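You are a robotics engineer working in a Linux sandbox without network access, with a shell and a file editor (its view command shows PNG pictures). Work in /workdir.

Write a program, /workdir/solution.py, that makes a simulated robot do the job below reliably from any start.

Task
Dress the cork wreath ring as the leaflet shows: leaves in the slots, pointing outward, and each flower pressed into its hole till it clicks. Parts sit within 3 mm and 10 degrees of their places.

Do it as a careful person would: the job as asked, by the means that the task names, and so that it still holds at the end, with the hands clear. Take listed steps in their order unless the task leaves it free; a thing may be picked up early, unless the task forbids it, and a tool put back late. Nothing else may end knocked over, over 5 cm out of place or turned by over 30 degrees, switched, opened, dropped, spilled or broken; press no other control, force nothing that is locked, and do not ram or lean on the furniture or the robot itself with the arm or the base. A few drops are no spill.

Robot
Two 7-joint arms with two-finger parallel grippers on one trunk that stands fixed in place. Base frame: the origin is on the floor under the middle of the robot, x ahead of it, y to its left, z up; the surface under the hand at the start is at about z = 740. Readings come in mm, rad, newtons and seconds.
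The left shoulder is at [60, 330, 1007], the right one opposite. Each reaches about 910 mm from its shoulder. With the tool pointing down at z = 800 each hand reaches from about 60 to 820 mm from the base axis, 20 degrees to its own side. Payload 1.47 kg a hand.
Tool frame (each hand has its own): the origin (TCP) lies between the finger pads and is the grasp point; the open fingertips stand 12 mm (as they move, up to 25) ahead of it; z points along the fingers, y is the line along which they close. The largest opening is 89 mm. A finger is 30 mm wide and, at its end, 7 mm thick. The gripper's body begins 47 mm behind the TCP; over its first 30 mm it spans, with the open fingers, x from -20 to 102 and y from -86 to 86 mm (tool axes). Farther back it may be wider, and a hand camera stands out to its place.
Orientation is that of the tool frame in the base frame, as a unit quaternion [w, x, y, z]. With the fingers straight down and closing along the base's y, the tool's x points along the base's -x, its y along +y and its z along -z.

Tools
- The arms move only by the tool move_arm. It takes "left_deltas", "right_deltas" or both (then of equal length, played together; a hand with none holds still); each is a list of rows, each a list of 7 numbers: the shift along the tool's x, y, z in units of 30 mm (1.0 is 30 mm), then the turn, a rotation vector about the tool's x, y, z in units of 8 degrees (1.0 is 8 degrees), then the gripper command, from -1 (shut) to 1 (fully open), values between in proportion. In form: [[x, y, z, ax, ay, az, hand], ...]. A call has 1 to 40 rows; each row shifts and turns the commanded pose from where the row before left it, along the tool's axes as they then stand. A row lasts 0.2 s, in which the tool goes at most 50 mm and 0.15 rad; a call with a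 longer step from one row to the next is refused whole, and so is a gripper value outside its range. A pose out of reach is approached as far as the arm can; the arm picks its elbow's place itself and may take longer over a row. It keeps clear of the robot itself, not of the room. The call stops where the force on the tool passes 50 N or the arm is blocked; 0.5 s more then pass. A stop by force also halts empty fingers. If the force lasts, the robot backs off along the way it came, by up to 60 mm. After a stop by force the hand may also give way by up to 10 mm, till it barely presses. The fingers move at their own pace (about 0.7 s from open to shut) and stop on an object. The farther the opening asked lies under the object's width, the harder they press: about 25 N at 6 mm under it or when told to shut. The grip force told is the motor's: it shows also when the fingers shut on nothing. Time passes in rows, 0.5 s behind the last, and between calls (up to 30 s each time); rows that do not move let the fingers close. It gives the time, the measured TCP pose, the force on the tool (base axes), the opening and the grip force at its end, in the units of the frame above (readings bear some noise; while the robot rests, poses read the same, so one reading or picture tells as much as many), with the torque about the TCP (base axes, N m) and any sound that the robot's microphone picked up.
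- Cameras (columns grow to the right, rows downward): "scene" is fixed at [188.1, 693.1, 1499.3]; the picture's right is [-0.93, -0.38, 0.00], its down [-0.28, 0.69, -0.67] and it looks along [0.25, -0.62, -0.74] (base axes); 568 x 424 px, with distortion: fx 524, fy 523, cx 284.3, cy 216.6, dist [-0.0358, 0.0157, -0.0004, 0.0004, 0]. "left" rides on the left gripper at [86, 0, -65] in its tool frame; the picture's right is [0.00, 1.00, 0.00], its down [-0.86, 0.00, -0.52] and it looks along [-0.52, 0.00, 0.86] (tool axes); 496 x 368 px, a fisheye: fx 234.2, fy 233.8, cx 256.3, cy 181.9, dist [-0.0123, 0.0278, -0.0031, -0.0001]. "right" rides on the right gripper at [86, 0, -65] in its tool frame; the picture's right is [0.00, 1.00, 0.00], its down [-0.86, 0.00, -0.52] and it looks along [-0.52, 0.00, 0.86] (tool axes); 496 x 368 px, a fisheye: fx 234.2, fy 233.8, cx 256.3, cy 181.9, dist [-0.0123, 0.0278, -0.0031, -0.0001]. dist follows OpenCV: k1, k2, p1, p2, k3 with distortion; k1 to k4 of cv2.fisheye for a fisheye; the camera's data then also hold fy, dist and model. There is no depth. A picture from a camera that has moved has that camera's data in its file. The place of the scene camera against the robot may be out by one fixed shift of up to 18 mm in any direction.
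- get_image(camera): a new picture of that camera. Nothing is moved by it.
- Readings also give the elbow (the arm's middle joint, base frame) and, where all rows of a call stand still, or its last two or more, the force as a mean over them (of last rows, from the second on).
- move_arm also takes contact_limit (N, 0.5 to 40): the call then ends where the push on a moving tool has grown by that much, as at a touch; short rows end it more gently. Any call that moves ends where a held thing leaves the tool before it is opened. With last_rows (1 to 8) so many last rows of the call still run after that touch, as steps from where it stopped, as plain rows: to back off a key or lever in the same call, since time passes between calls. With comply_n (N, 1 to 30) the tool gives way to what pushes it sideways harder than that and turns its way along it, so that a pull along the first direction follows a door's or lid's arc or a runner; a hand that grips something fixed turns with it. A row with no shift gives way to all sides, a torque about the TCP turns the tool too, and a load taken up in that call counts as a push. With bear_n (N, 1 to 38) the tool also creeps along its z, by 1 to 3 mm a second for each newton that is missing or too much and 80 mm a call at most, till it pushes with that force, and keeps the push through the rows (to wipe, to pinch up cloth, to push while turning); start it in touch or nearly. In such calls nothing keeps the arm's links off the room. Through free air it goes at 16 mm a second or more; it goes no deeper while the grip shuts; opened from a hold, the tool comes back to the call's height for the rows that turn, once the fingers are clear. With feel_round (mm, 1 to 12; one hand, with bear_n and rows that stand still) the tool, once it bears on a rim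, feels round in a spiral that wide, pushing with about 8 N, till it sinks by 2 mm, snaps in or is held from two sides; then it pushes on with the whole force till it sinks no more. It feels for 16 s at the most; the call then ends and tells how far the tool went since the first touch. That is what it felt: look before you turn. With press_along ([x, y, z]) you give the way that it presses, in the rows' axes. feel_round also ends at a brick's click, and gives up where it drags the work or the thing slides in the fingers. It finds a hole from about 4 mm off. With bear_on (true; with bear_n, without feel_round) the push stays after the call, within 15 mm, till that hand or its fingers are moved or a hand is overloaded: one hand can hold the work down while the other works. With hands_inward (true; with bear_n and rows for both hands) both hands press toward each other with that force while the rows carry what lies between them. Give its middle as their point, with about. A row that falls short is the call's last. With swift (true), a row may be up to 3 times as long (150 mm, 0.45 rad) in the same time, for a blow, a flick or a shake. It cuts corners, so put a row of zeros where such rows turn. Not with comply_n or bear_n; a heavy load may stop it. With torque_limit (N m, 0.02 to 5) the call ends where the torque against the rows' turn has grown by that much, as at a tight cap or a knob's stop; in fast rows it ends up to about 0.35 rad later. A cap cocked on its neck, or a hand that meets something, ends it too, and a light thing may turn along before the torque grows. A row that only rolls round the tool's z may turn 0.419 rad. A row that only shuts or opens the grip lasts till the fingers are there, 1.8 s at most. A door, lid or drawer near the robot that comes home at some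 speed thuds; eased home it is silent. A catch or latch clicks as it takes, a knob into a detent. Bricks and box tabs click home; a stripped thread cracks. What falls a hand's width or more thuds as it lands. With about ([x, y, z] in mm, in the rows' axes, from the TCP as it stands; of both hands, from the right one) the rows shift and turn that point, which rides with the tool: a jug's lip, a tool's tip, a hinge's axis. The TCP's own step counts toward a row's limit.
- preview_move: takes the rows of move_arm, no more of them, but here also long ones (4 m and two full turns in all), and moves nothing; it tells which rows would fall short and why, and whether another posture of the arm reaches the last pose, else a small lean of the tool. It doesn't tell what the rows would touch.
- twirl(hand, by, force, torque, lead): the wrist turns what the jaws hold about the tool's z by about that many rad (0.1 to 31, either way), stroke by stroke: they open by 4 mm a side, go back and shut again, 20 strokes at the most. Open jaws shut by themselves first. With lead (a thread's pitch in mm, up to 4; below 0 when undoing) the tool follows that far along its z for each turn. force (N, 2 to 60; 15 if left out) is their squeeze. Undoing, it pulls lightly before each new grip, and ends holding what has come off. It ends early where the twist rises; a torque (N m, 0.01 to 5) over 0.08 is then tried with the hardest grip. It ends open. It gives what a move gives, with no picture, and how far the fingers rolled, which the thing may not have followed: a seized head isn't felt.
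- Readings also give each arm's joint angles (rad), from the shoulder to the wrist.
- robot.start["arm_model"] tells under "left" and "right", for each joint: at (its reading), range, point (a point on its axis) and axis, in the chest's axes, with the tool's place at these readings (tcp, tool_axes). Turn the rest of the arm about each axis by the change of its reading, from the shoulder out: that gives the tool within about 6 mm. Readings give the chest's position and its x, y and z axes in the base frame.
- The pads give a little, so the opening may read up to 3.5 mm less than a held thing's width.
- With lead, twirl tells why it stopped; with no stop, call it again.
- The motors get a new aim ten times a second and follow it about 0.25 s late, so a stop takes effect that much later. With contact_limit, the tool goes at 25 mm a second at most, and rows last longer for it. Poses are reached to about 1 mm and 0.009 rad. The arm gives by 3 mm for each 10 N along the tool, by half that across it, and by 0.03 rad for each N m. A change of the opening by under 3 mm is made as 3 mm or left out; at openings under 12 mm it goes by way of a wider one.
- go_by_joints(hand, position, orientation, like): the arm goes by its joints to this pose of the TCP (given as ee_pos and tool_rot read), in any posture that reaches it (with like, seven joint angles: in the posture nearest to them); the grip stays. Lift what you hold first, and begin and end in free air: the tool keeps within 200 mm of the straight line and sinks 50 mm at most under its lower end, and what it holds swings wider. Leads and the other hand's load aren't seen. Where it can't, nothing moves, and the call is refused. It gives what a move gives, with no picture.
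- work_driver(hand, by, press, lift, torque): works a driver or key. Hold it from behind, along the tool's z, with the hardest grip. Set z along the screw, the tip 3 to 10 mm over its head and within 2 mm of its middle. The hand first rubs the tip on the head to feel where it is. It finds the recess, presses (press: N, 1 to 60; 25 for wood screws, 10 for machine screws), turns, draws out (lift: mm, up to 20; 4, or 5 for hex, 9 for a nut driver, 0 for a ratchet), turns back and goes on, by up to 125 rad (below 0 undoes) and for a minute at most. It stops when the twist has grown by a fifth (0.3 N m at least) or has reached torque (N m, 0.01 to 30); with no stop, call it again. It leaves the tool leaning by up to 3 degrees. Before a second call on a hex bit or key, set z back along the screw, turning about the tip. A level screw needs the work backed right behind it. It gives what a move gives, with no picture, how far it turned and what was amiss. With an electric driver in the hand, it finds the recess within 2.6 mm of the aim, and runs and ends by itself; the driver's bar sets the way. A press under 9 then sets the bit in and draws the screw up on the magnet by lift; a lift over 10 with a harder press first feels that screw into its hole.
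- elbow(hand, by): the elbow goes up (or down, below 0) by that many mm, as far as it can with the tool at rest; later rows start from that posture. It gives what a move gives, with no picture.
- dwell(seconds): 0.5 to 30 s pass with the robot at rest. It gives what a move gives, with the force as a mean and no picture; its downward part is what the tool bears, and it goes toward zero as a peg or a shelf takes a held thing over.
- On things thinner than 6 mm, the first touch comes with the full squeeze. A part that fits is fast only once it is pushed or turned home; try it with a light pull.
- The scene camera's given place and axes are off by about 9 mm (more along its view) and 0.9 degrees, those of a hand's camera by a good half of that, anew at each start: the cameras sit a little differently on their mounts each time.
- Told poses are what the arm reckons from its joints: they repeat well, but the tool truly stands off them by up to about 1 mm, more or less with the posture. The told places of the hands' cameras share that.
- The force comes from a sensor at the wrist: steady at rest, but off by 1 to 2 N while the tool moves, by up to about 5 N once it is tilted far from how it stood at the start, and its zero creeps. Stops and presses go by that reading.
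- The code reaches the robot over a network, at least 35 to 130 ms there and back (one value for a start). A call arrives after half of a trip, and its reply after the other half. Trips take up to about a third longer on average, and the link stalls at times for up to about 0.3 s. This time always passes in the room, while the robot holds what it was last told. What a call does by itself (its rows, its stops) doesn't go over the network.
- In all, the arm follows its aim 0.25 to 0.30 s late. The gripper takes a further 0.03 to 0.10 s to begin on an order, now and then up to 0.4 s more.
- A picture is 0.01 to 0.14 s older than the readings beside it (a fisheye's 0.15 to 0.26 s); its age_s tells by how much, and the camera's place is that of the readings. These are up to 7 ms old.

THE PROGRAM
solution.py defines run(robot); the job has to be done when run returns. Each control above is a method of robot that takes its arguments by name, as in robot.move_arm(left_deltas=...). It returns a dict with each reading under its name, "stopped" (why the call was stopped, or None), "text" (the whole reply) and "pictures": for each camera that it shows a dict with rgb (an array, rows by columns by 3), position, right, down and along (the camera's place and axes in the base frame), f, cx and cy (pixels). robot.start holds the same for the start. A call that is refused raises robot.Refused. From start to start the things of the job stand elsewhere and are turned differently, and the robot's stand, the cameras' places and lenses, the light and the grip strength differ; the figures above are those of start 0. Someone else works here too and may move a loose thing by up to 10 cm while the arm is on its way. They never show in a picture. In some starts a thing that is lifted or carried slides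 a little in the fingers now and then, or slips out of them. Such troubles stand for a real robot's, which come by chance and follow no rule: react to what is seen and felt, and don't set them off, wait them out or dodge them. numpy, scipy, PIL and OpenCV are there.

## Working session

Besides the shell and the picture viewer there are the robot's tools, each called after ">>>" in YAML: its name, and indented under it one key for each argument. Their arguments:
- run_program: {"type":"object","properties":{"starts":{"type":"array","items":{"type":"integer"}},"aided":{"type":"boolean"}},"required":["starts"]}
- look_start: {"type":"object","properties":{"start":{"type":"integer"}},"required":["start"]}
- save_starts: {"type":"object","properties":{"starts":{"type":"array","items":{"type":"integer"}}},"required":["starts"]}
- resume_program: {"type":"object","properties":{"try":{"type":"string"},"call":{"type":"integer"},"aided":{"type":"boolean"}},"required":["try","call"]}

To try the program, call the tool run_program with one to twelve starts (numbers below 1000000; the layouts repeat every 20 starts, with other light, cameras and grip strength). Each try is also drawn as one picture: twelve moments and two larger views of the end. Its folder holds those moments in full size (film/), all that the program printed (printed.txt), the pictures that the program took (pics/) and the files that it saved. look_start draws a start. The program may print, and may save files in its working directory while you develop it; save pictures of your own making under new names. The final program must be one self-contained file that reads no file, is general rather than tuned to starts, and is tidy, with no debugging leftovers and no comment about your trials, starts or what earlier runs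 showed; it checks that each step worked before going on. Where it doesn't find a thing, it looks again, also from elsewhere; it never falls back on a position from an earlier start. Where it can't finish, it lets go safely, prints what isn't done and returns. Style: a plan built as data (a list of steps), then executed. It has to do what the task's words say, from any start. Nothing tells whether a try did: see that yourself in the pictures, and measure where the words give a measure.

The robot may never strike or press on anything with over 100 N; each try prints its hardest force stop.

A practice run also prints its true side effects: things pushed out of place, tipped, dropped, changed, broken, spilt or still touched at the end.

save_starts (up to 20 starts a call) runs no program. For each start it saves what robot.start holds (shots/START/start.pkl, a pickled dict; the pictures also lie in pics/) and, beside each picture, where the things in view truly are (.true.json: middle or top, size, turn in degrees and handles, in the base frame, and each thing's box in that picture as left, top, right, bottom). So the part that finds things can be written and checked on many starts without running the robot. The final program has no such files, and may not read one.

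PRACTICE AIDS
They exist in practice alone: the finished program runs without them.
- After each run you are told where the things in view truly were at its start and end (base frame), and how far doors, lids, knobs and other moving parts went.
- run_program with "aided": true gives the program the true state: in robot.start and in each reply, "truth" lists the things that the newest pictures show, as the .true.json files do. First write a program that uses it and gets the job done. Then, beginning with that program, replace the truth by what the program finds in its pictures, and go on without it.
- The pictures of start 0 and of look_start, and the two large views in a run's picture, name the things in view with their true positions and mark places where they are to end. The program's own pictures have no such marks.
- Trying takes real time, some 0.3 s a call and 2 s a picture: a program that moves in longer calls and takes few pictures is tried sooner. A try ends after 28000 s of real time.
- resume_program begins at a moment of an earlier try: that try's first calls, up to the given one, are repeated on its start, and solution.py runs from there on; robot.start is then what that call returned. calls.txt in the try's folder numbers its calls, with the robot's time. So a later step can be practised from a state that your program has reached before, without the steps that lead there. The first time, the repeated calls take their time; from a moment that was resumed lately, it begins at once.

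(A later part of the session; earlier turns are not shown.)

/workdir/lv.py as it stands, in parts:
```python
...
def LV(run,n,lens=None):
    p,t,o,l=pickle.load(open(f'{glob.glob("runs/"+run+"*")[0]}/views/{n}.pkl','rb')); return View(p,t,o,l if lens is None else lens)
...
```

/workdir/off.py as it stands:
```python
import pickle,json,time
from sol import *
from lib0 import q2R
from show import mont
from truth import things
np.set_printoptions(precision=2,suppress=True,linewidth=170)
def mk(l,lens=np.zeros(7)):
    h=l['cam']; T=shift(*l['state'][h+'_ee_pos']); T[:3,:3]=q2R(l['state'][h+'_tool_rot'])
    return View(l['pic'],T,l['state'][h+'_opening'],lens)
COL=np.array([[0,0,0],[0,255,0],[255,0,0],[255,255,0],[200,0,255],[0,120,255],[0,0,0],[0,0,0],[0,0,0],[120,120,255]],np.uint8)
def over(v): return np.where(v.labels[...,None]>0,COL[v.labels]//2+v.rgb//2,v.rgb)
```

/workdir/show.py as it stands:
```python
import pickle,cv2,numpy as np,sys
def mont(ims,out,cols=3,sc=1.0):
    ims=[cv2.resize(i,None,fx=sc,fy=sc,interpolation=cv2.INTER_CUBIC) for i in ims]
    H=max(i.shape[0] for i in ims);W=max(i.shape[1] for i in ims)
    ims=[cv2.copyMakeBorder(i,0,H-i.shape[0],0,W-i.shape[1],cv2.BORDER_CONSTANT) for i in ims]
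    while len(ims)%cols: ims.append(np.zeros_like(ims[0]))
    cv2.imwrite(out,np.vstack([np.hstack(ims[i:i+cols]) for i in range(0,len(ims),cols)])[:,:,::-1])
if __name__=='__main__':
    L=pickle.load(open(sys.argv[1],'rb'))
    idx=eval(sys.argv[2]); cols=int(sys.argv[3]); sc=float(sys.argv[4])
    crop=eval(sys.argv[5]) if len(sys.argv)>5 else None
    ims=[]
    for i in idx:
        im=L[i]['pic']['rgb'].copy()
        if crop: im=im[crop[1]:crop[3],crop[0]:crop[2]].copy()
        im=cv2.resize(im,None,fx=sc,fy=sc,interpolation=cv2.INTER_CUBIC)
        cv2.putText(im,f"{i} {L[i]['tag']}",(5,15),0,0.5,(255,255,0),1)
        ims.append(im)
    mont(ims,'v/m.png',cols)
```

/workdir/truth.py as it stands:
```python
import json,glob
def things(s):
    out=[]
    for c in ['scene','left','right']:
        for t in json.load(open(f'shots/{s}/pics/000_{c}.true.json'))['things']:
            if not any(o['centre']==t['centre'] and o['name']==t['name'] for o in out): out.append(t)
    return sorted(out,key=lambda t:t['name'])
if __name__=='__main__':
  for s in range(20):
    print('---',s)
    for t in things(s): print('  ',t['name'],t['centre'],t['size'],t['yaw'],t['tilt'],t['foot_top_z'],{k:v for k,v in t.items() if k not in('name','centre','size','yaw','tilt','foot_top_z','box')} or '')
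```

```bash
cd /workdir; cat src/e_site.py src/f_job.py
```

```text
# ---------------------------------------------------------------- what stands on the table

def blueness(view):
    r, g, b = cv2.split(blur(view.colours(), 1.5))
    return np.clip(np.log((b + 0.03) / (np.sqrt(r * g) + 0.03)), -1, 1)


def tall_things(views, ring):
    """A height map of the table with the cloths, the leaflet that leans back, and the wall."""
    tint, (ahead, aside) = share(views, blueness, TABLE + 10), np.moveaxis(GRID - ring[:2, 3], -1, 0)
    cloth = grow(shrink((tint > 0.5) & (ahead > -120) | (tint < -0.25) & (aside > 400), 14), 17)
    paper = grow(shrink((tint > 0.22) & (ahead > RING_OUTER) & (abs(aside) < 400), 3), 3)
    leaflet = np.maximum.accumulate(shrink(grow(paper, 16), 16))
    behind = elbow_room(grow(shrink(leaflet, 20), 22))
    wall = ((tint > 0.14)[abs(ahead[:, 0]) < 150].mean(0) > 0.75) & (aside[0] < -550)
    wall = grow(np.maximum.accumulate(wall[::-1])[None, ::-1], 12)
    return TABLE + np.maximum(np.maximum(60 * cloth, 3 * behind), 600 * wall)


def spot_parts(views, kind):
    """The rough places of the parts of a kind."""
    level, radius = (762, 9) if kind == 'leaf' else (774, 17)
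    seen = share(views, lambda view: shrink(grow(view.labels == LABELS[kind], 3), 3), level)
    kernel = disc(radius / CELL).astype(np.float32)
    solid = cv2.filter2D(seen, -1, kernel / kernel.sum())
    crowded = cv2.blur(seen, (45, 45)) > 0.6
    return [np.r_[at, level] for at in peaks(solid * ~crowded + 0.1 * blur(seen, 4), 0.42, 40, 16)]


def on_board(board, margin=0.0):
    local = (GRID - board.pose[:2, 3]) @ board.pose[:2, :2]
    return (abs(local) < np.array(board.half) + margin).all(-1)


def near(point, radius):
    return norm(GRID - point[:2], axis=-1) < radius


def elbow_room(free):
    """For each cell, how far it is to the nearest one that is not free."""
    return CELL * cv2.distanceTransform(free.astype(np.uint8), cv2.DIST_L2, 5)


class Ground:
    """Heights to keep the hand above, once with a narrow margin and once with a wide one."""

    def __init__(self, heights):
        self.narrow, self.wide = (cv2.dilate(heights.astype(np.float32), disc(cells)) for cells in (1, 3))

    def cost(self, points):
        """None if one of the points would strike, else how near they come to it, from 0 to 1."""
        at = cell(points)
        if (points[:, 2] - self.narrow[at]).min() < 1.2:
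            return None
        return float(np.clip(1 - (points[:, 2] - self.wide[at]).min() / 3, 0, 1))


@lru_cache(maxsize=None)
def hand_points(*openings):
    return np.vstack([HAND_BODY] + [piece for opening in openings for piece in finger_pieces(opening, 5)])


# ---------------------------------------------------------------- grasps

# tool: where the hand goes; held: the part's pose in the hand then; opening: before it shuts on width.
Grasp = namedtuple('Grasp', 'cost tool held opening width')

# The hand against a leaf that it holds by the bud, ready for the ring.
BUD_GRASP = tool_pose(SHAPES['leaf'].hold, 0) @ shift(8, 0, -20)


def levelled(part):
    """The part's pose with its y level, so that level fingers can take it; one for each way they may face."""
    pose, middle = part.pose, SHAPES[part.kind].hold
    if part.kind == 'leaf':
        turns = [turn(z=heading(pose[:, 0])) @ turn(y=-np.degrees(np.arcsin(pose[2, 0])))]
    elif not 10 < tilt(pose) < 170:
        turns = [turn(z=yaw) @ turn(y=tilt(pose)) for yaw in range(0, 360, 15)]
    else:
        turns = [turn(z=heading(pose[:, 2])) @ turn(y=tilt(pose))]
    return [shift(*place(pose, middle)) @ way @ inv(shift(*middle)) for way in turns]


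def face_up(leaf):
    return tilt(leaf.pose) < 45 and abs(leaf.pose[2, 1]) < 0.45


def best_grasp(arm, ground, options):
    """The cheapest of the options that the arm reaches without striking anything, or None."""
    best = None
    for option in sorted((o._replace(cost=o.cost + arm.strain(o.tool)) for o in options), key=lambda o: o.cost):
        if best is not None and best.cost <= option.cost:
            break
        if arm.works_at(option.tool):
            crowding = ground.cost(place(option.tool, hand_points(option.opening, option.width)))
            if crowding is not None and (best is None or option.cost + 3 * crowding < best.cost):
                best = option._replace(cost=option.cost + 3 * crowding)
    return best


def placing_grasps(part):
    """The grasps from which a part can go straight into the ring, its peg in sight of the hand's camera."""
    shape, leaf = SHAPES[part.kind], part.kind == 'leaf'
    if not (face_up(part) if leaf else tilt(part.pose) < 70):
        return
    leans, sideways, depths, openings = ((0, 7, -7, 14, -12), (-8, -4), (20, 22, 24), (28, 22)) if leaf else \
                                        ((-18, -22), (-2, -6, -10), (17, 20, 23, 26), (62, 55))
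    for lean, x, z, opening in product(leans, sideways, depths, openings):
        in_part = tool_pose(shape.hold, 0, lean) @ shift(-x, 0, -z)
        if place(in_part, finger_pieces(shape.width)[0])[:, 2].min() > 1.5:
            cost = abs(lean - leans[0]) / 8 + abs(x - sideways[0]) / 8 + abs(z - depths[0]) / 4
            for pose in levelled(part):
                yield Grasp(cost + (opening != openings[0]), pose @ in_part, inv(in_part), opening, shape.width)


def passing_grasps(leaf):
    """The grasps by a leaf's tab or blade that leave its bud free for the other hand."""
    for yaw, pitch, x, opening in product((0, 180), (0, 10, -10), (0, -6, 6), (20, 14)):
        in_part = turn(z=yaw) @ turn(y=pitch) @ shift(x)
        in_part = shift(z=-2.5 - place(in_part, finger_pieces(3)[0])[:, 2].max()) @ in_part
        if (leaf.pose @ in_part)[2, 2] < -0.7:
            yield Grasp(abs(pitch) / 10 + abs(x) / 6 + (opening < 20), leaf.pose @ in_part, inv(in_part), opening, 3)
    for side, yaw, pitch, opening in product((90, -90), (0, 180), (35, 25, 45), (24, 16)):
        in_part = shift(34, 0, 11) @ turn(x=side) @ turn(y=-pitch) @ turn(z=yaw) @ shift(z=-21)
        if (leaf.pose @ in_part)[2, 2] < -0.55:
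            yield Grasp(abs(pitch - 35) / 10 + (opening < 24), leaf.pose @ in_part, inv(in_part), opening, 3)


def carrying_grasps(part):
    """Any grasps by a flower's head or a leaf's bud that serve to lay it down elsewhere."""
    shape, leaf = SHAPES[part.kind], part.kind == 'leaf'
    if leaf and not face_up(part):
        return
    pose = levelled(part)[0]
    yaws, rolls, depths, openings = ((0, 180), [0], (20, 23), (28, 20)) if leaf else \
                                    (range(0, 360, 20), (0, 15, -15), (15, 20, 25), (62, 54))
    for yaw, roll, pitch in product(yaws, rolls, (0, 15, -15, 30)):
        hand = tool_pose(place(pose, shape.hold), heading(pose[:, 1]) - 90 + yaw, pitch) @ turn(x=roll)
        askew = abs(hand[:3, 1] @ pose[:3, 2])
        for x, z, opening in product((0, -8, 8), depths, openings) if askew < 0.55 else ():
            tool = hand @ shift(-x, 0, -z)
            cost = 12 * askew + (abs(pitch) + abs(roll)) / 15 + abs(x) / 8 + abs(z - depths[0]) / 5
            yield Grasp(cost + (opening != openings[0]), tool, inv(tool) @ pose, opening, shape.width)


def ring_facings(kind):
    """How a part may be turned on its place: a flower such that the fingers stand across the ring."""
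    return [np.eye(4)] if kind == 'leaf' else [turn(z=100), turn(z=-100)]


# ---------------------------------------------------------------- the table as it is known

# Where a hand looks from in one survey and in the next: ahead and aside of the ring, twist and pitch.
OUTLOOKS = (((-30, 110, 50, 25), (10, 360, 0, 20), (-30, 400, -130, 20), (10, 170, -110, 20)),
            ((-60, 60, 90, 20), (-40, 300, 120, 20), (30, 420, -50, 20), (-20, 200, -90, 20), (20, 30, -120, 20)))


@dataclass(eq=False)
class Loose:
    """A part that has been spotted. After one snag any grasp will do, after two the far arm tries."""
    kind: str
    middle: np.ndarray
    snags: int = 0


class Site:
    """Both arms, and what they have seen of the table."""

    def __init__(self, robot):
        self.arms, self.busy = [Arm(robot, side) for side in ('left', 'right')], None
        self.ring, self.boards, self.tall = None, [], np.full(GRID.shape[:2], TABLE)
        self.loose, self.filled, self.outlooks = [], {}, cycle(OUTLOOKS)

    def use(self, arm):
        """Give the middle of the table to this arm."""
        if self.busy not in (None, arm):
            self.busy.park(0 if self.ring is None else self.ring[1, 3])
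        self.busy = arm
        return arm

    def other(self, arm):
        return self.arms[arm is self.arms[0]]

    def seek_ring(self, arm):
        """Look for the ring from above: where it was last, then elsewhere."""
        points = [(470, 0), (560, 100), (560, -80), (400, 120), (400, -100)]
        for point, twist in product(points if self.ring is None else [self.ring[:2, 3]] + points, (100, 260)):
            view = arm.look_from(arm.hovering((*point, 1000), twist, 15))
            ring = find_ring([view])
            if ring is not None:
                ring = match_leaves(view, ring, [name for name, kind in self.filled.items() if kind == 'leaf'])
                self.ring = match_marks(dark_marks(view, ring), ring, 12)[0]
                note('ring', self.ring[:2, 3], heading(self.ring[:, 0]))
                return
        raise Trouble('the ring is not to be found')

    def calibrate(self, arm):
        """Find how the hand's camera truly sits, from the ring's holes seen from several sides."""
        arm.lens = np.zeros(7)
        self.seek_ring(self.use(arm))
        views = [arm.look_from(arm.hovering((*self.ring[:2, 3], z), twist, pitch)) for z, twist, pitch in
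                 ((870, 50, 0), (930, 115, 18), (880, 180, -10), (900, 245, 18), (870, 310, 0))]
        ring, lens = self.ring, arm.lens
        for gate in (30, 8):
            sightings = []
            for view in views:
                view.adjust(lens)
                pairs = match_marks(dark_marks(view, ring), ring, gate)[1]
                if len(pairs) > 5:
                    sightings.append((view, list(pairs), view.pixels(list(pairs.values()))))
            if len(sightings) < 4:
                raise Trouble(f'the {arm.side} camera saw too little of the ring')
            lens, ring, error = calibrate(sightings, ring)
        note('calib', arm.side, lens, error, [len(s[1]) for s in sightings], ring[:2, 3], heading(ring[:, 0]))
        if error > 0.3:
            raise Trouble(f'the views of the {arm.side} camera do not agree')
        arm.lens, self.ring = lens, ring

    def look_for_loose(self, arm, pose):
        """A view in which the parts that sit in the ring do not count."""
        view = arm.look_from(pose)
        for name, kind in self.filled.items():
            view.ignore(seat(self.ring, name), SHAPES[kind].pieces)
        return view

    def survey(self):
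        """Look over the whole table for the boards, the parts and whatever is in the way."""
        views, (x, y), outlooks = [], self.ring[:2, 3], next(self.outlooks)
        for arm in sorted(self.arms, key=lambda arm: arm is not self.busy):
            self.use(arm)
            for ahead, aside, twist, pitch in outlooks:
                point = (np.clip(x, 440, 560) + ahead, np.clip(y, -80, 100) + arm.sign * aside, 1060)
                views.append(self.look_for_loose(arm, arm.hovering(point, 180 + arm.sign * twist, pitch)))
        self.boards, self.tall = find_boards(views), tall_things(views, self.ring)
        self.loose = [Loose(kind, middle) for kind in SHAPES for middle in spot_parts(views, kind)]
        for arm in self.arms:
            arm.ground = Ground(self.tall)
        note('loose', [(s.kind[0], s.middle[:2].round(), s.snags) for s in self.loose])

    def heights(self, loose, with_ring=True):
        """A height map of the table with these loose parts on it."""
        heights = self.tall.copy()

        def stand(area, top):
            heights[area] = np.maximum(heights[area], top)

        for board in self.boards:
            stand(on_board(board), BOARD_TOP)
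        if with_ring:
            stand(near(self.ring[:, 3], RING_OUTER + 1) & ~near(self.ring[:, 3], RING_INNER - 1), RING_TOP)
            for name, kind in self.filled.items():
                spots = (((0, 0, 16), 8), ((20, 0, 14), 14), ((42, 0, 14), 14)) if kind == 'leaf' else (((0, 0, 38), 24),)
                for point, radius in spots:
                    stand(near(place(seat(self.ring, name), point), radius), RING_TOP + point[2])
        for spot in loose:
            radius, top = (34, 778) if spot.kind == 'leaf' else (25, 797)
            stand(near(spot.middle, radius), top)
        return heights

    def surroundings(self, part, views):
        """The ground round a part, as close views show it."""
        middle, pieces = place(part.pose, SHAPES[part.kind].middle), SHAPES[part.kind].pieces
        flowers = [Loose(kind, at) for kind in SHAPES if kind != 'leaf' for at in spot_parts(views, kind)]
        flowers = [spot for spot in flowers if 25 < norm((spot.middle - middle)[:2]) < 110]
        heights = self.heights(flowers + [spot for spot in self.loose if norm((spot.middle - middle)[:2]) > 100])
        leaves = share(views, lambda view: (view.labels == LABELS['leaf']) & ~grow(view.draw(part.pose, pieces), 5), 763)
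        leaves = grow(shrink(leaves > 0.55, 1), 2) & near(middle, 110)
        heights[leaves] = np.maximum(heights[leaves], 778)
        return Ground(heights)

    def examine(self, arm, spot):
        """Look at a part from three sides. Gives the part, or None, and the views."""
        arm.asked = 89
        now = 180 + arm.sign * np.degrees(arm.joints[6])
        twists, bearing = sorted(range(60, 301, 30), key=lambda twist: abs(twist - now)), arm.bearing(spot.middle)
        for spacing, lean, twist in product((1.0, 0.7, 0.4), (0, 14, -14, 28, -28), twists):
            centre = spot.middle[:2] + 1.8 * lean * compass(bearing)
            points = place(shift(*centre, LOOK_HEIGHT) @ turn(z=bearing + twist),
                           spacing * np.array([(60, 100, 0), (-30, 0, 0), (60, -100, 0)]))
            poses = [shift(*point) @ turn(*lean * compass(bearing + 90)) @ tool_pose((0, 0, 0), bearing + twist)
                     for point in points]
            if all(arm.reaches(pose) and arm.ground.cost(place(pose, hand_points(89))) == 0 for pose in poses):
                views = [self.look_for_loose(self.use(arm), pose) for pose in poses]
                part = locate(spot.kind, views, spot.middle)
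                return (part if part and part.quality > 0.7 else None), views
        return None, []

    def sight(self, view, name):
        """A place on the ring as a close view shows it, or None if the view does not bear it out."""
        ring, pairs = match_marks(dark_marks(view, self.ring), self.ring, 12)
        index = list(PLACES).index(name)
        if name.startswith('slot'):
            pairs.pop(index, None)
            found = len(pairs) > 3 and sum(norm(MARKS[k] - MARKS[index]) < 100 for k in pairs) > 1
        else:
            seated = [place(seat(ring, other), (30, 0, 9)) for other, kind in self.filled.items() if kind == 'leaf']
            labels = view.labels_at(np.reshape(seated, (-1, 3)))
            found = index in pairs and (labels == PLAIN).sum() <= (labels == LABELS['leaf']).sum()
        if not found:
            return None
        self.ring = ring
        weights = (10 + norm(MARKS[list(pairs)] - MARKS[index], axis=1)) ** -4.0
        return shift(*np.average(list(pairs.values()) - place(ring, MARKS[list(pairs)]), 0, weights)) @ seat(ring, name)

    def inspect(self):
        """See that every part is still in its place; a place without its part counts as open again."""
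        arm = self.use(self.busy)
        arm.asked = 89
        self.seek_ring(arm)
        views = [arm.look(), arm.look_from(arm.hovering((*self.ring[:2, 3], 1000), 200, 15))]
        for name, kind in list(self.filled.items()):
            patch = box((22, 44), (-6, 6), (9, 9), 3) if kind == 'leaf' else box((-15, 15), (-15, 15), (26, 26), 5)
            labels = np.concatenate([view.labels_at(place(seat(self.ring, name), patch)) for view in views])
            if (labels == LABELS[kind]).sum() <= (labels == PLAIN).sum() / (1 if kind == 'leaf' else 3):
                note('MISSING', name)
                del self.filled[name]
```

```bash
cd /workdir; cat src/g_job.py src/z_dev.py build.py lv.py
```

```text
# ---------------------------------------------------------------- the handling

# Where the peg is set down on one try after another, from where the place is seen.
DITHER = ((0, 0), (0.5, 0), (0, 0), (-0.8, 0), (0.8, 0), (0, 0.7), (0, -0.7), (1.7, 0), (-1.7, 0),
          (0, 1.3), (0, -1.3))

# The turns in which a part may be laid down, the handiest first.
LEAF_LAYINGS = [turn(y=18), turn(y=8) @ turn(x=180), turn(x=90), turn(x=-90)]
FLOWER_LAYINGS = [turn(y=side * angle) for angle in (54, 70, 88, 120) for side in (1, -1)]


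class Job(Site):
    def get_ready(self):
        for arm in self.arms:
            arm.park(50)

    def put(self, kind, name):
        """Bring a part of this kind into its place, unless there is one."""
        if name not in self.filled:
            if any(arm.load for arm in self.arms):
                self.let_go()
            self.insert(self.fetch(kind, name), name)

    def recover(self):
        """Free both hands and look anew."""
        self.let_go()
        self.seek_ring(self.use(self.busy or self.arms[0]))
        if all(arm.lens.any() for arm in self.arms):
            self.survey()

    def let_go(self):
        for arm in sorted(self.arms, key=lambda arm: arm is not self.busy):
            if arm.grips():
                self.lay_down(self.use(arm))
            arm.load = None
            arm.rise(LOOK_HEIGHT)
            arm.set_fingers(89)

    def stand_clear(self):
        self.let_go()
        for arm in self.arms:
            arm.park(0 if self.ring is None else self.ring[1, 3])

    # -- taking a part

    def fetch(self, kind, name):
        """Take a loose part of this kind, ready for its place. Gives the arm that holds it."""
        for _ in range(24):
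            spots = [spot for spot in self.loose if spot.kind == kind and spot.snags < 3]
            if not spots:
                break
            spot = min(spots, key=self.rank)
            arm = self.arms[int(spot.middle[1] < self.ring[1, 3]) ^ (spot.snags == 2)]
            part, views = self.examine(arm, spot)
            if part is None:
                note('none', spot.middle, len(views))
                spot.snags = max(2, spot.snags + 1)
                continue
            spot.middle, ground = place(part.pose, SHAPES[kind].middle), self.surroundings(part, views)
            grasp, taker = best_grasp(arm, ground, placing_grasps(part)), arm
            note('part', kind, part.pose[:3, 3], tilt(part.pose), part.pose[2, 1], heading(part.pose[:, 0 if kind == 'leaf' else 2]), part.quality, grasp and (grasp.cost, tool_angles(grasp.tool)))
            if grasp is None:
                spot.snags += 1
                if spot.snags == 1 and min(spots, key=self.rank) is not spot:
                    continue
                grasp, taker = best_grasp(arm, ground, carrying_grasps(part)), None
            if grasp is None and kind == 'leaf':
                grasp, taker = best_grasp(arm, ground, passing_grasps(part)), self.other(arm)
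            if grasp is None:
                note('NO GRASP')
                continue
            held = grasp.held if taker is arm else inv(BUD_GRASP)
            if taker and not self.facings(taker, kind, held, seat(self.ring, name)):
                self.drag_ring(taker, kind, held, name)
                spot.snags = max(0, spot.snags - 1)
                continue
            self.grip(arm, part, grasp)
            self.loose.remove(spot)
            if taker is None:
                self.lay_down(arm)
                continue
            if taker is not arm:
                self.pass_over(arm, taker)
            return taker
        raise Trouble(f'no {kind} could be taken')

    def rank(self, spot):
        """Parts on the ring come first, then those on the boards; awkward ones and specks on a cloth come last."""
        on_ring = norm((spot.middle - self.ring[:3, 3])[:2]) < RING_OUTER + 30
        in_rack = any(on_board(board, -20)[cell(spot.middle)] for board in self.boards)
        return spot.snags - 1.5 * on_ring - 0.2 * in_rack + 3 * (self.tall[cell(spot.middle)] > TABLE)

    def grip(self, arm, part, grasp):
        arm.set_fingers(grasp.opening)
        view = arm.look_from(shift(z=35) @ grasp.tool)
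        outline = Outline(view, part.kind, place(part.pose, SHAPES[part.kind].middle))
        note('still', quality(part.kind, part.pose, [outline]), tool_angles(grasp.tool), grasp.cost)
        if quality(part.kind, part.pose, [outline]) < 0.6:
            raise Trouble(f'the {part.kind} is no longer where it was')
        arm.lower(grasp.tool)
        arm.set_fingers(grasp.width - 7)
        off = (inv(arm.pose) @ grasp.tool)[:3, 3]
        note('grip', arm.opening, arm.force, off)
        if not arm.holds(grasp.width):
            arm.set_fingers(grasp.opening)
            raise Trouble(f'the fingers did not shut on the {part.kind} as they should')
        arm.load = part.kind, shift(off[0], 0, off[2]) @ grasp.held
        arm.lift(22, 8)
        if not arm.holds(grasp.width):
            raise Trouble(f'the {part.kind} slipped out')

    def pass_over(self, giver, taker):
        """Hand a leaf over above the table, so that the taker gets it by the bud."""
        kind, held = giver.load
        axes = np.array([held[2, :3], BUD_GRASP[:3, 2], BUD_GRASP[:3, 0]])
        half = np.arccos(np.clip(axes[0] @ axes[1], -1, 1)) / 2
        wanted = [(0, -arm.sign * np.sin(half), -np.cos(half)) for arm in (giver, taker)] + [(0, 0, 1)]
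        leaf = shift(np.clip(self.ring[0, 3], 430, 530), self.ring[1, 3] / 2, PARK_HEIGHT - 20)
        leaf[:3, :3] = Rotation.align_vectors(wanted, axes, [1, 1, half > 1.2])[0].as_matrix()
        width = giver.opening
        giver.rise(CARRY_HEIGHT)
        try:
            giver.glide(leaf @ inv(held))
            giver.move(leaf @ inv(held))
            leaf = giver.pose @ held
            taker.asked = 32
            taker.travel(leaf @ BUD_GRASP @ shift(z=-110))
            taker.move(leaf @ BUD_GRASP @ shift(z=-30))
            note('pass', giver.joints, taker.joints, giver.opening, taker.look() and '')
            if not giver.holds(width):
                raise Trouble('the leaf slipped out')
            taker.feel(leaf @ BUD_GRASP, 3, 2)
            taker.set_fingers(SHAPES[kind].width - 7)
            off = (inv(taker.pose) @ leaf @ BUD_GRASP)[:3, 3]
            note('passed', off, taker.opening, taker.force, giver.force, taker.look() and '')
            if not taker.holds(SHAPES[kind].width):
                taker.set_fingers(32)
                raise Trouble('the other hand did not get the leaf')
            giver.set_fingers(20)
            giver.load, taker.load = None, (kind, shift(off[0], 0, off[2]) @ inv(BUD_GRASP))
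        finally:
            empty, self.busy = (taker, giver) if giver.load else (giver, taker)
            empty.move(empty.aim @ shift(z=-110))
            empty.park(self.ring[1, 3])
            self.busy.glide(self.busy.hovering((*leaf[:2, 3], PARK_HEIGHT - 50), self.busy.twist(self.busy.aim)))

    def lay_down(self, arm):
        """Lay the held part on a board, or else inside the ring, if possible so that it is easy to take again."""
        kind, held = arm.load
        shape, width, heights = SHAPES[kind], round(arm.opening), self.heights(self.loose)
        ground, room = Ground(heights), elbow_room(heights == BOARD_TOP)
        handy = np.minimum(room, 50) - abs(norm(GRID - arm.shoulder[:2], axis=-1) - 440) / 20
        patches = [(*at, BOARD_TOP) for at in peaks(handy * (room > 28), 0, 45, 8)]
        pose = next(chain(*(self.layings(arm, ground, places, width)
                            for places in (patches, [(*self.ring[:2, 3], TABLE)]))), None)
        if pose is None:
            raise Trouble(f'there is no room to lay the {kind} down')
        arm.travel(shift(z=25) @ pose @ inv(held))
        arm.feel(shift(z=-8) @ pose @ inv(held), 2, 1.5)
        note('laid', place(pose, shape.middle), tilt(pose), heading(pose[:, 2]), (arm.pose @ held)[2, 3] - pose[2, 3])
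        for opening in (max(13, width + 2), width + 14):
            arm.set_fingers(opening)
        arm.load = None
        self.loose.insert(0, Loose(kind, place(pose, shape.middle)))
        arm.move(arm.aim @ shift(z=-35), 12)

    def layings(self, arm, ground, patches, width):
        """Poses in which the arm can lay its part on one of the patches, the best first."""
        kind, held = arm.load
        shape, rests = SHAPES[kind], LEAF_LAYINGS if kind == 'leaf' else FLOWER_LAYINGS
        for choosy, rest, patch in product((True, False), rests, patches):
            if tilt(rest @ inv(held)) < 125:
                continue
            rest = rest @ inv(shift(*shape.middle))
            rest = shift(z=-place(rest, np.vstack([*shape.pieces, shape.peg]))[:, 2].min()) @ rest
            options = []
            for yaw in range(0, 360, 30):
                pose = shift(*patch) @ turn(z=yaw) @ rest
                laying = best_grasp(arm, ground, [Grasp(0, pose @ inv(held), held, width + 14, width)])
                taking = best_grasp(arm, ground, placing_grasps(Part(kind, pose, 1))) if choosy and laying else laying
                if taking:
                    options.append((laying.cost + taking.cost, yaw, pose))
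            if options:
                yield min(options)[2]

    # -- the ring

    def facings(self, arm, kind, held, target):
        """The turns on a place in which the arm reaches it, the easiest first."""
        tools = [(target @ facing @ inv(held), facing) for facing in ring_facings(kind)]
        return [facing for tool, facing in sorted(tools, key=lambda pair: arm.strain(pair[0])) if arm.works_at(tool)]

    def drag_ring(self, arm, kind, held, name):
        """Hook a hand into the ring and draw it as little as will bring the places within reach."""
        heights, centre = self.heights(self.loose, with_ring=False), self.ring[:2, 3]
        limits = [(room, min(least, room[cell(centre)] - 2)) for room, least in
                  ((elbow_room(heights == TABLE), RING_OUTER + 6), (elbow_room(heights <= BOARD_TOP), RING_OUTER + 46))]
        front = min([board.pose[0, 3] for board in self.boards], default=centre[0]) - 80
        spare = 15 * compass(arm.bearing(centre))

        def serves(move, names):
            path, ring = cell(centre + np.linspace(0, 1, 8)[:, None] * move), shift(*(move + spare)) @ self.ring
            return (centre[0] + move[0] > front and all(room[path].min() >= least for room, least in limits)
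                    and all(self.facings(arm, kind, held, seat(ring, other)) for other in names))

        moves = sorted(box((-160, 60), (-140, 140), (0, 0), 9.9)[::2, :2], key=norm)
        wanted = [[other for other in PLACES if other[:4] == name[:4] and other not in self.filled], [name]]
        move = next((move for names in wanted for move in moves if serves(move, names)), None)
        if move is None:
            raise Trouble(f'{name} cannot be brought within reach')
        way = np.r_[compass(heading(move)), 0]
        hooks = [tool_pose((*centre, TABLE + 32) + 30 * way, heading(move) + side) for side in (90, -90)]
        hook = min(hooks, key=self.use(arm).strain)
        arm.travel(shift(z=LOOK_HEIGHT - hook[2, 3]) @ hook)
        arm.set_fingers(0)
        try:
            arm.lower(hook)
            arm.feel(shift(*(norm(move) + 22) * way) @ hook, 12, 5)
            note('drag', move, arm.pose[:2, 3] - hook[:2, 3], arm.force)
            arm.move(shift(*-20 * way) @ arm.aim)
        finally:
            arm.rise(LOOK_HEIGHT)
        arm.asked = 89
        self.seek_ring(arm)

    # -- putting a part in

    def line_up(self, arm, name):
        """Hover beside a place and see it and the held part together. Gives the pose that the part is to have."""
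        for back, high, lost in ((0, 0, False), (5, 6, False), (0, 0, True), (5, 6, False), (10, 14, False)):
            if lost:
                self.seek_ring(arm)
            kind, held = arm.load
            facings = self.facings(arm, kind, held, seat(self.ring, name))
            if not facings:
                raise Trouble(f'{name} is out of reach')
            hover = shift((-15 if kind == 'leaf' else 4) + back, 0, high + 11 - SHAPES[kind].peg[2])
            goal = seat(self.ring, name) @ facings[0] @ hover @ inv(held)
            if norm(goal[:3, 3] - arm.aim[:3, 3]) > 35:
                arm.travel(shift(z=30) @ goal)
            arm.lower(goal)
            if not arm.holds(SHAPES[kind].width):
                raise Trouble(f'the {kind} slipped out')
            view = arm.look()
            target, pose = self.sight(view, name), measure_held(view, kind, view.tool @ held)
            if pose is not None:
                arm.load = kind, inv(view.tool) @ pose
                change = inv(held) @ arm.load[1]
                note('held', place(change, SHAPES[kind].peg) - SHAPES[kind].peg, rotation_vector(change))
            if target is not None and pose is not None:
                return target @ facings[0]
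            note('UNSEEN', target is None, pose is None)
        raise Trouble(f'{name} and the {arm.load[0]} could not be lined up')

    def insert(self, arm, name):
        kind = arm.load[0]
        shape, depth = SHAPES[kind], -SHAPES[kind].peg[2]

        def height():
            return (arm.pose @ arm.load[1] @ (*shape.peg, 1))[2] - RING_TOP

        def push(limit, most):
            """Gives how far the part sank."""
            before = height()
            arm.feel(shift(z=-min(most, before + depth + 3)) @ arm.aim, limit, 0.8)
            note('  push', limit, place(inv(target) @ arm.pose @ arm.load[1], shape.peg), arm.force, arm.clicked)
            return before - height()

        arm.clicked = False
        for attempt, dither in enumerate(DITHER):
            target = self.line_up(arm, name)
            note('try', name, attempt)
            arm.move(target @ shift(*dither, depth + height()) @ inv(arm.load[1]))
            push(3, 32)
            while -8 < height() < 1.5 and push(6, 8) > 0.5:
                pass
            if height() <= -8:
                break
            # The peg stands on the ring's top, which shows how low it hangs in the hand.
            if attempt == 1 or not -4 < height() < 0:
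                arm.load = kind, inv(arm.pose) @ shift(z=-height()) @ arm.pose @ arm.load[1]
            arm.lift(11 - height())
        else:
            raise Trouble(f'the {kind} does not go into {name}')
        for limit in (5, 8) if kind == 'leaf' else (8, 13, 20):
            if not (height() < 1 - depth if kind == 'leaf' else arm.clicked):
                push(limit, 7)
        arm.set_fingers(shape.width + 12)
        arm.load = None
        arm.lift(50)
        if kind == 'leaf':
            self.check_leaf(arm.look(), name, target)
        elif not arm.clicked:
            self.press_home(arm, target)
        self.filled[name] = kind

    def press_home(self, arm, target):
        """Press on a flower with the shut fingertips till it clicks."""
        over = tool_pose(place(target, (0, 0, 80)), tool_angles(arm.aim)[2])
        arm.move(shift(z=25) @ over)
        arm.set_fingers(0)
        arm.move(over)
        for limit in (12, 22, 34):
            if not arm.clicked:
                arm.feel(shift(z=-27) @ over, limit, 1)
                note('  home', limit, arm.pose[2, 3], arm.force, arm.clicked)
        arm.move(shift(z=25) @ over)
        arm.set_fingers(89)
        if not arm.clicked:
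            raise Trouble('the flower did not click')

    def check_leaf(self, view, name, target):
        """See that a leaf sits in its slot and points outward."""
        seen = self.sight(view, name)
        target = target if seen is None else seen
        outlines = [Outline(view, 'leaf', place(target, SHAPES['leaf'].middle))]
        pose = fit_pose('leaf', target, outlines, np.array([9, 9, 0.02, 0.02, 0.02, 9]))
        error = inv(target) @ pose
        note('check', error[:3, 3], rotation_vector(error), quality('leaf', pose, outlines))
        if norm(error[:3, 3]) > 3.5 or norm(rotation_vector(error)) > 9 or quality('leaf', pose, outlines) < 0.6:
            raise Trouble(f'the leaf does not sit in {name}')


# ---------------------------------------------------------------- the plan

Step = namedtuple('Step', 'action arguments', defaults=[()])
TRIES = 4


def opening_steps(job):
    return [Step(job.get_ready), *(Step(job.calibrate, (arm,)) for arm in job.arms), Step(job.survey)]


def dressing_steps(job):
    """The leaflet's steps. After each the wreath is inspected, and whatever is missing is put in again."""
    steps, puts = [], []
    for kind, names in LEAFLET:
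        # Awkward leaves come last and by the right hand, so the places nearest to it are kept for them.
        names = sorted(names, key=lambda name: -norm(seat(job.ring, name)[:3, 3] - job.arms[1].shoulder))
        new = [Step(job.put, (kind, name)) for name in names]
        puts += new
        steps += new + [Step(job.inspect)] + puts
    return steps


def execute(job, step):
    """Do a step, looking anew after each trouble. Tells whether it worked."""
    for attempt in range(TRIES):
        try:
            if attempt:
                job.recover()
            step.action(*step.arguments)
            return True
        except Exception as trouble:  # a refused call or a failed fit also ends only this attempt
            note('TROUBLE', step.action.__name__, trouble, '' if isinstance(trouble, Trouble) else open('exc.txt', 'a').write(__import__('traceback').format_exc()))
            print(f'{step.action.__name__}: {trouble}')
    return False


def run(robot):
    job = Job(robot)
    if all(execute(job, step) for step in opening_steps(job)):
        given_up = []
        for step in dressing_steps(job):
            if step not in given_up and not execute(job, step):
                given_up.append(step)
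    execute(job, Step(job.stand_clear))
    missing = [f'{kind} in {name}' for kind, names in LEAFLET for name in names if name not in job.filled]
    print('Not done: ' + ', '.join(missing) if missing else 'The wreath is dressed.')


import os, pickle, sys, time
np.set_printoptions(precision=1, suppress=True, linewidth=250)
_n = [0]; _t = [0]
def _fmt(x):
    if isinstance(x, (float, np.floating)): return f'{x:.2f}'
    if isinstance(x, np.ndarray): return '[' + ' '.join(f'{v:.1f}' for v in x.ravel()) + ']'
    if isinstance(x, (list, tuple)): return '(' + ' '.join(_fmt(v) for v in x) + ')'
    if isinstance(x, dict): return ' '.join(f'{k}:{_fmt(v)}' for k, v in x.items())
    return str(x)[:150]
def note(*a):
    with open('log.txt', 'a') as f: f.write(f'{_t[0]:.0f}s p{_n[0] - 1} ' + ' '.join(_fmt(x) for x in a) + '\n')
_init = View.__init__
def _vinit(self, picture, tool, opening, lens):
    _init(self, picture, tool, opening, lens)
    if _t[0]:
        os.makedirs('views', exist_ok=True)
        pickle.dump((picture, tool, opening, lens), open(f'views/{_n[0]}.pkl', 'wb')); _n[0] += 1
View.__init__ = _vinit
_read = Arm.read
def _aread(self, reply, aim=None):
    _read(self, reply, aim); _t[0] = reply['time_s'] + 1e-3
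    if self.side == 'right' and reply['right_elbow'][1] < -440:
        with open('elbow.txt', 'a') as f: f.write(f"{_t[0]:.0f}s {_fmt(np.array(reply['right_elbow']))} {_fmt(self.pose[:3, 3])}\n")
    if reply.get('stopped') and 'as much as was asked' not in reply['stopped'] or 'sound' in reply['text']:
        with open('stops.txt', 'a') as f: f.write(f"{_t[0]:.0f}s {reply['stopped']} | {[l for l in reply['text'].split(chr(10)) if not l.startswith(('left', 'right', 'chest', 'time_s', 'stopped'))]}\n")
Arm.read = _aread
import glob,sys
src=''.join(open(f).read() for f in sorted(glob.glob('/workdir/src/[a-y]_*.py')))
open('/workdir/sol.py','w').write(src+"\ndef note(*a): print(*a)\n")
open('/workdir/solution.py','w').write(src+open('/workdir/src/z_dev.py').read()+(open(sys.argv[1]).read() if len(sys.argv)>1 else ''))
from off import *
import glob
def LV(run,n,lens=None):
    p,t,o,l=pickle.load(open(f'{glob.glob("runs/"+run+"*")[0]}/views/{n}.pkl','rb')); return View(p,t,o,l if lens is None else lens)
if __name__=='__main__':
    import sys
    run=sys.argv[1]; idx=eval(sys.argv[2]); cols=int(sys.argv[3]); sc=float(sys.argv[4]); crop=eval(sys.argv[5]) if len(sys.argv)>5 else None
    ims=[]
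    for i in idx:
        im=LV(run,i).rgb
        if crop: im=im[crop[1]:crop[3],crop[0]:crop[2]]
        im=cv2.resize(im,None,fx=sc,fy=sc,interpolation=cv2.INTER_CUBIC); cv2.putText(im,str(i),(4,16),0,.55,(255,255,0),1); ims.append(im)
    mont(ims,'v/m.png',cols)
```

```bash
cd /workdir; ls runs | tail -15; python3 - <<'E'
from lv import *
ims=[]
for run,n in (('019_start37',135),('019_start37',198),('019_start37',236),('019_start37',237),('019_start30',106),('019_start30',105)):
    v=LV(run,n); ims.append(v.rgb.copy())
mont(ims,'v/m.png',3)
E
grep -n -i "poppy\|still\|TROUBLE" runs/019_start37*/log.txt | tail -50; cat off.py
```

```text
017_start9
018_start12
018_start14
019_start20
019_start21
019_start22
019_start23
019_start28
019_start30
019_start31
019_start32
019_start34
019_start35
019_start36
019_start37
56:459s p66 still 0.99 [-0.7 0.7 -136.5] 2.66
76:541s p74 still 0.97 [-0.8 17.5 2.5] 0.79
86:609s p83 still 0.79 [19.5 5.3 107.0] 0.41
95:695s p91 still 0.78 [-18.7 4.0 -98.7] 0.39
110:834s p106 still 0.93 [-4.6 17.3 -165.0] 0.03
117:887s p111 still 0.92 [-12.7 12.7 -135.0] 0.12
124:942s p116 still 0.96 [32.1 -0.9 -91.5] 4.99
131:996s p123 part poppy [550.4 -393.4 754.2] 0.02 -0.00 57.92 0.96 (0.04 [0.0 18.0 180.0])
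132:1001s p124 still 0.88 [0.0 18.0 180.0] 0.04
139:1050s p128 part poppy [680.0 -354.6 747.6] 54.19 -0.01 1.62 0.93 None
140:1059s p131 part poppy [679.4 -165.3 749.2] 54.42 -0.05 5.60 0.96 None
141:1070s p134 part poppy [679.9 -354.9 748.5] 54.36 -0.01 1.80 0.94 None
142:1075s p135 still 0.41 [-0.0 0.0 -178.2] 0.02
143:1075s p135 TROUBLE put the poppy is no longer where it was 
148:1137s p147 part poppy [680.0 -355.5 748.4] 54.39 -0.03 3.02 0.92 None
149:1146s p150 part poppy [679.3 -165.2 748.6] 54.23 -0.05 5.69 0.94 None
150:1158s p153 part poppy [680.1 -355.8 748.2] 54.03 -0.03 3.61 0.89 None
151:1163s p154 still 0.42 [-0.0 0.0 -176.4] 0.03
152:1163s p154 TROUBLE put the poppy is no longer where it was 
157:1232s p168 part poppy [679.9 -355.5 748.8] 54.33 -0.02 2.64 0.91 None
158:1240s p171 part poppy [679.4 -165.2 748.4] 54.34 -0.04 5.21 0.96 None
159:1251s p174 part poppy [680.0 -356.1 747.5] 54.04 -0.04 4.27 0.87 None
160:1258s p175 still 0.42 [-0.0 0.0 -175.7] 0.03
161:1258s p175 TROUBLE put the poppy is no longer where it was 
166:1318s p187 part poppy [680.1 -355.4 748.2] 54.38 -0.02 2.64 0.90 None
167:1327s p190 part poppy [679.5 -165.4 748.2] 54.16 -0.04 5.40 0.95 None
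168:1336s p193 part poppy [680.0 -355.9 748.8] 54.09 -0.04 4.78 0.91 None
169:1341s p194 still 0.43 [-0.0 0.0 -175.2] 0.03
170:1341s p194 TROUBLE put the poppy is no longer where it was 
171:1351s p197 part poppy [679.4 -165.1 748.3] 54.45 -0.04 4.61 0.93 None
172:1356s p198 still 0.45 [-0.0 0.0 -175.4] 0.05
173:1356s p198 TROUBLE put the poppy is no longer where it was 
178:1423s p212 part poppy [680.1 -355.3 748.2] 54.23 -0.02 2.18 0.90 None
179:1433s p215 part poppy [679.3 -165.2 748.3] 54.23 -0.04 5.29 0.95 None
180:1443s p218 part poppy [680.0 -355.6 748.9] 54.08 -0.03 3.93 0.90 None
181:1448s p219 still 0.42 [-0.0 0.0 -176.1] 0.03
182:1448s p219 TROUBLE put the poppy is no longer where it was 
187:1509s p231 part poppy [680.1 -355.0 748.5] 54.16 -0.01 1.56 0.88 None
188:1518s p234 part poppy [679.3 -165.2 748.3] 54.12 -0.05 5.81 0.94 None
189:1528s p237 part poppy [702.7 -376.1 758.5] 87.82 -0.00 100.97 0.72 None
190:1534s p238 still 0.86 [0.0 0.0 101.0] 2.76
192:1539s p238 TROUBLE put the fingers did not shut on the poppy as they should 
197:1609s p252 part poppy [681.2 -355.3 748.4] 54.19 -0.03 3.48 0.92 None
198:1617s p255 part poppy [679.3 -164.9 748.4] 54.28 -0.04 4.74 0.96 None
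199:1629s p258 part poppy [680.9 -356.0 748.4] 54.28 -0.04 5.37 0.87 None
200:1636s p259 still 0.45 [-0.0 0.0 -174.6] 0.04
201:1636s p259 TROUBLE put the poppy is no longer where it was 
204:1664s p266 still 0.85 [-4.7 17.4 -165.0] 0.03
211:1715s p271 still 0.89 [-4.7 17.4 -165.0] 0.02
218:1761s p276 still 0.90 [0.0 18.0 180.0] 0.03
import pickle,json,time
from sol import *
from lib0 import q2R
from show import mont
from truth import things
np.set_printoptions(precision=2,suppress=True,linewidth=170)
def mk(l,lens=np.zeros(7)):
    h=l['cam']; T=shift(*l['state'][h+'_ee_pos']); T[:3,:3]=q2R(l['state'][h+'_tool_rot'])
    return View(l['pic'],T,l['state'][h+'_opening'],lens)
COL=np.array([[0,0,0],[0,255,0],[255,0,0],[255,255,0],[200,0,255],[0,120,255],[0,0,0],[0,0,0],[0,0,0],[120,120,255]],np.uint8)
def over(v): return np.where(v.labels[...,None]>0,COL[v.labels]//2+v.rgb//2,v.rgb)
```

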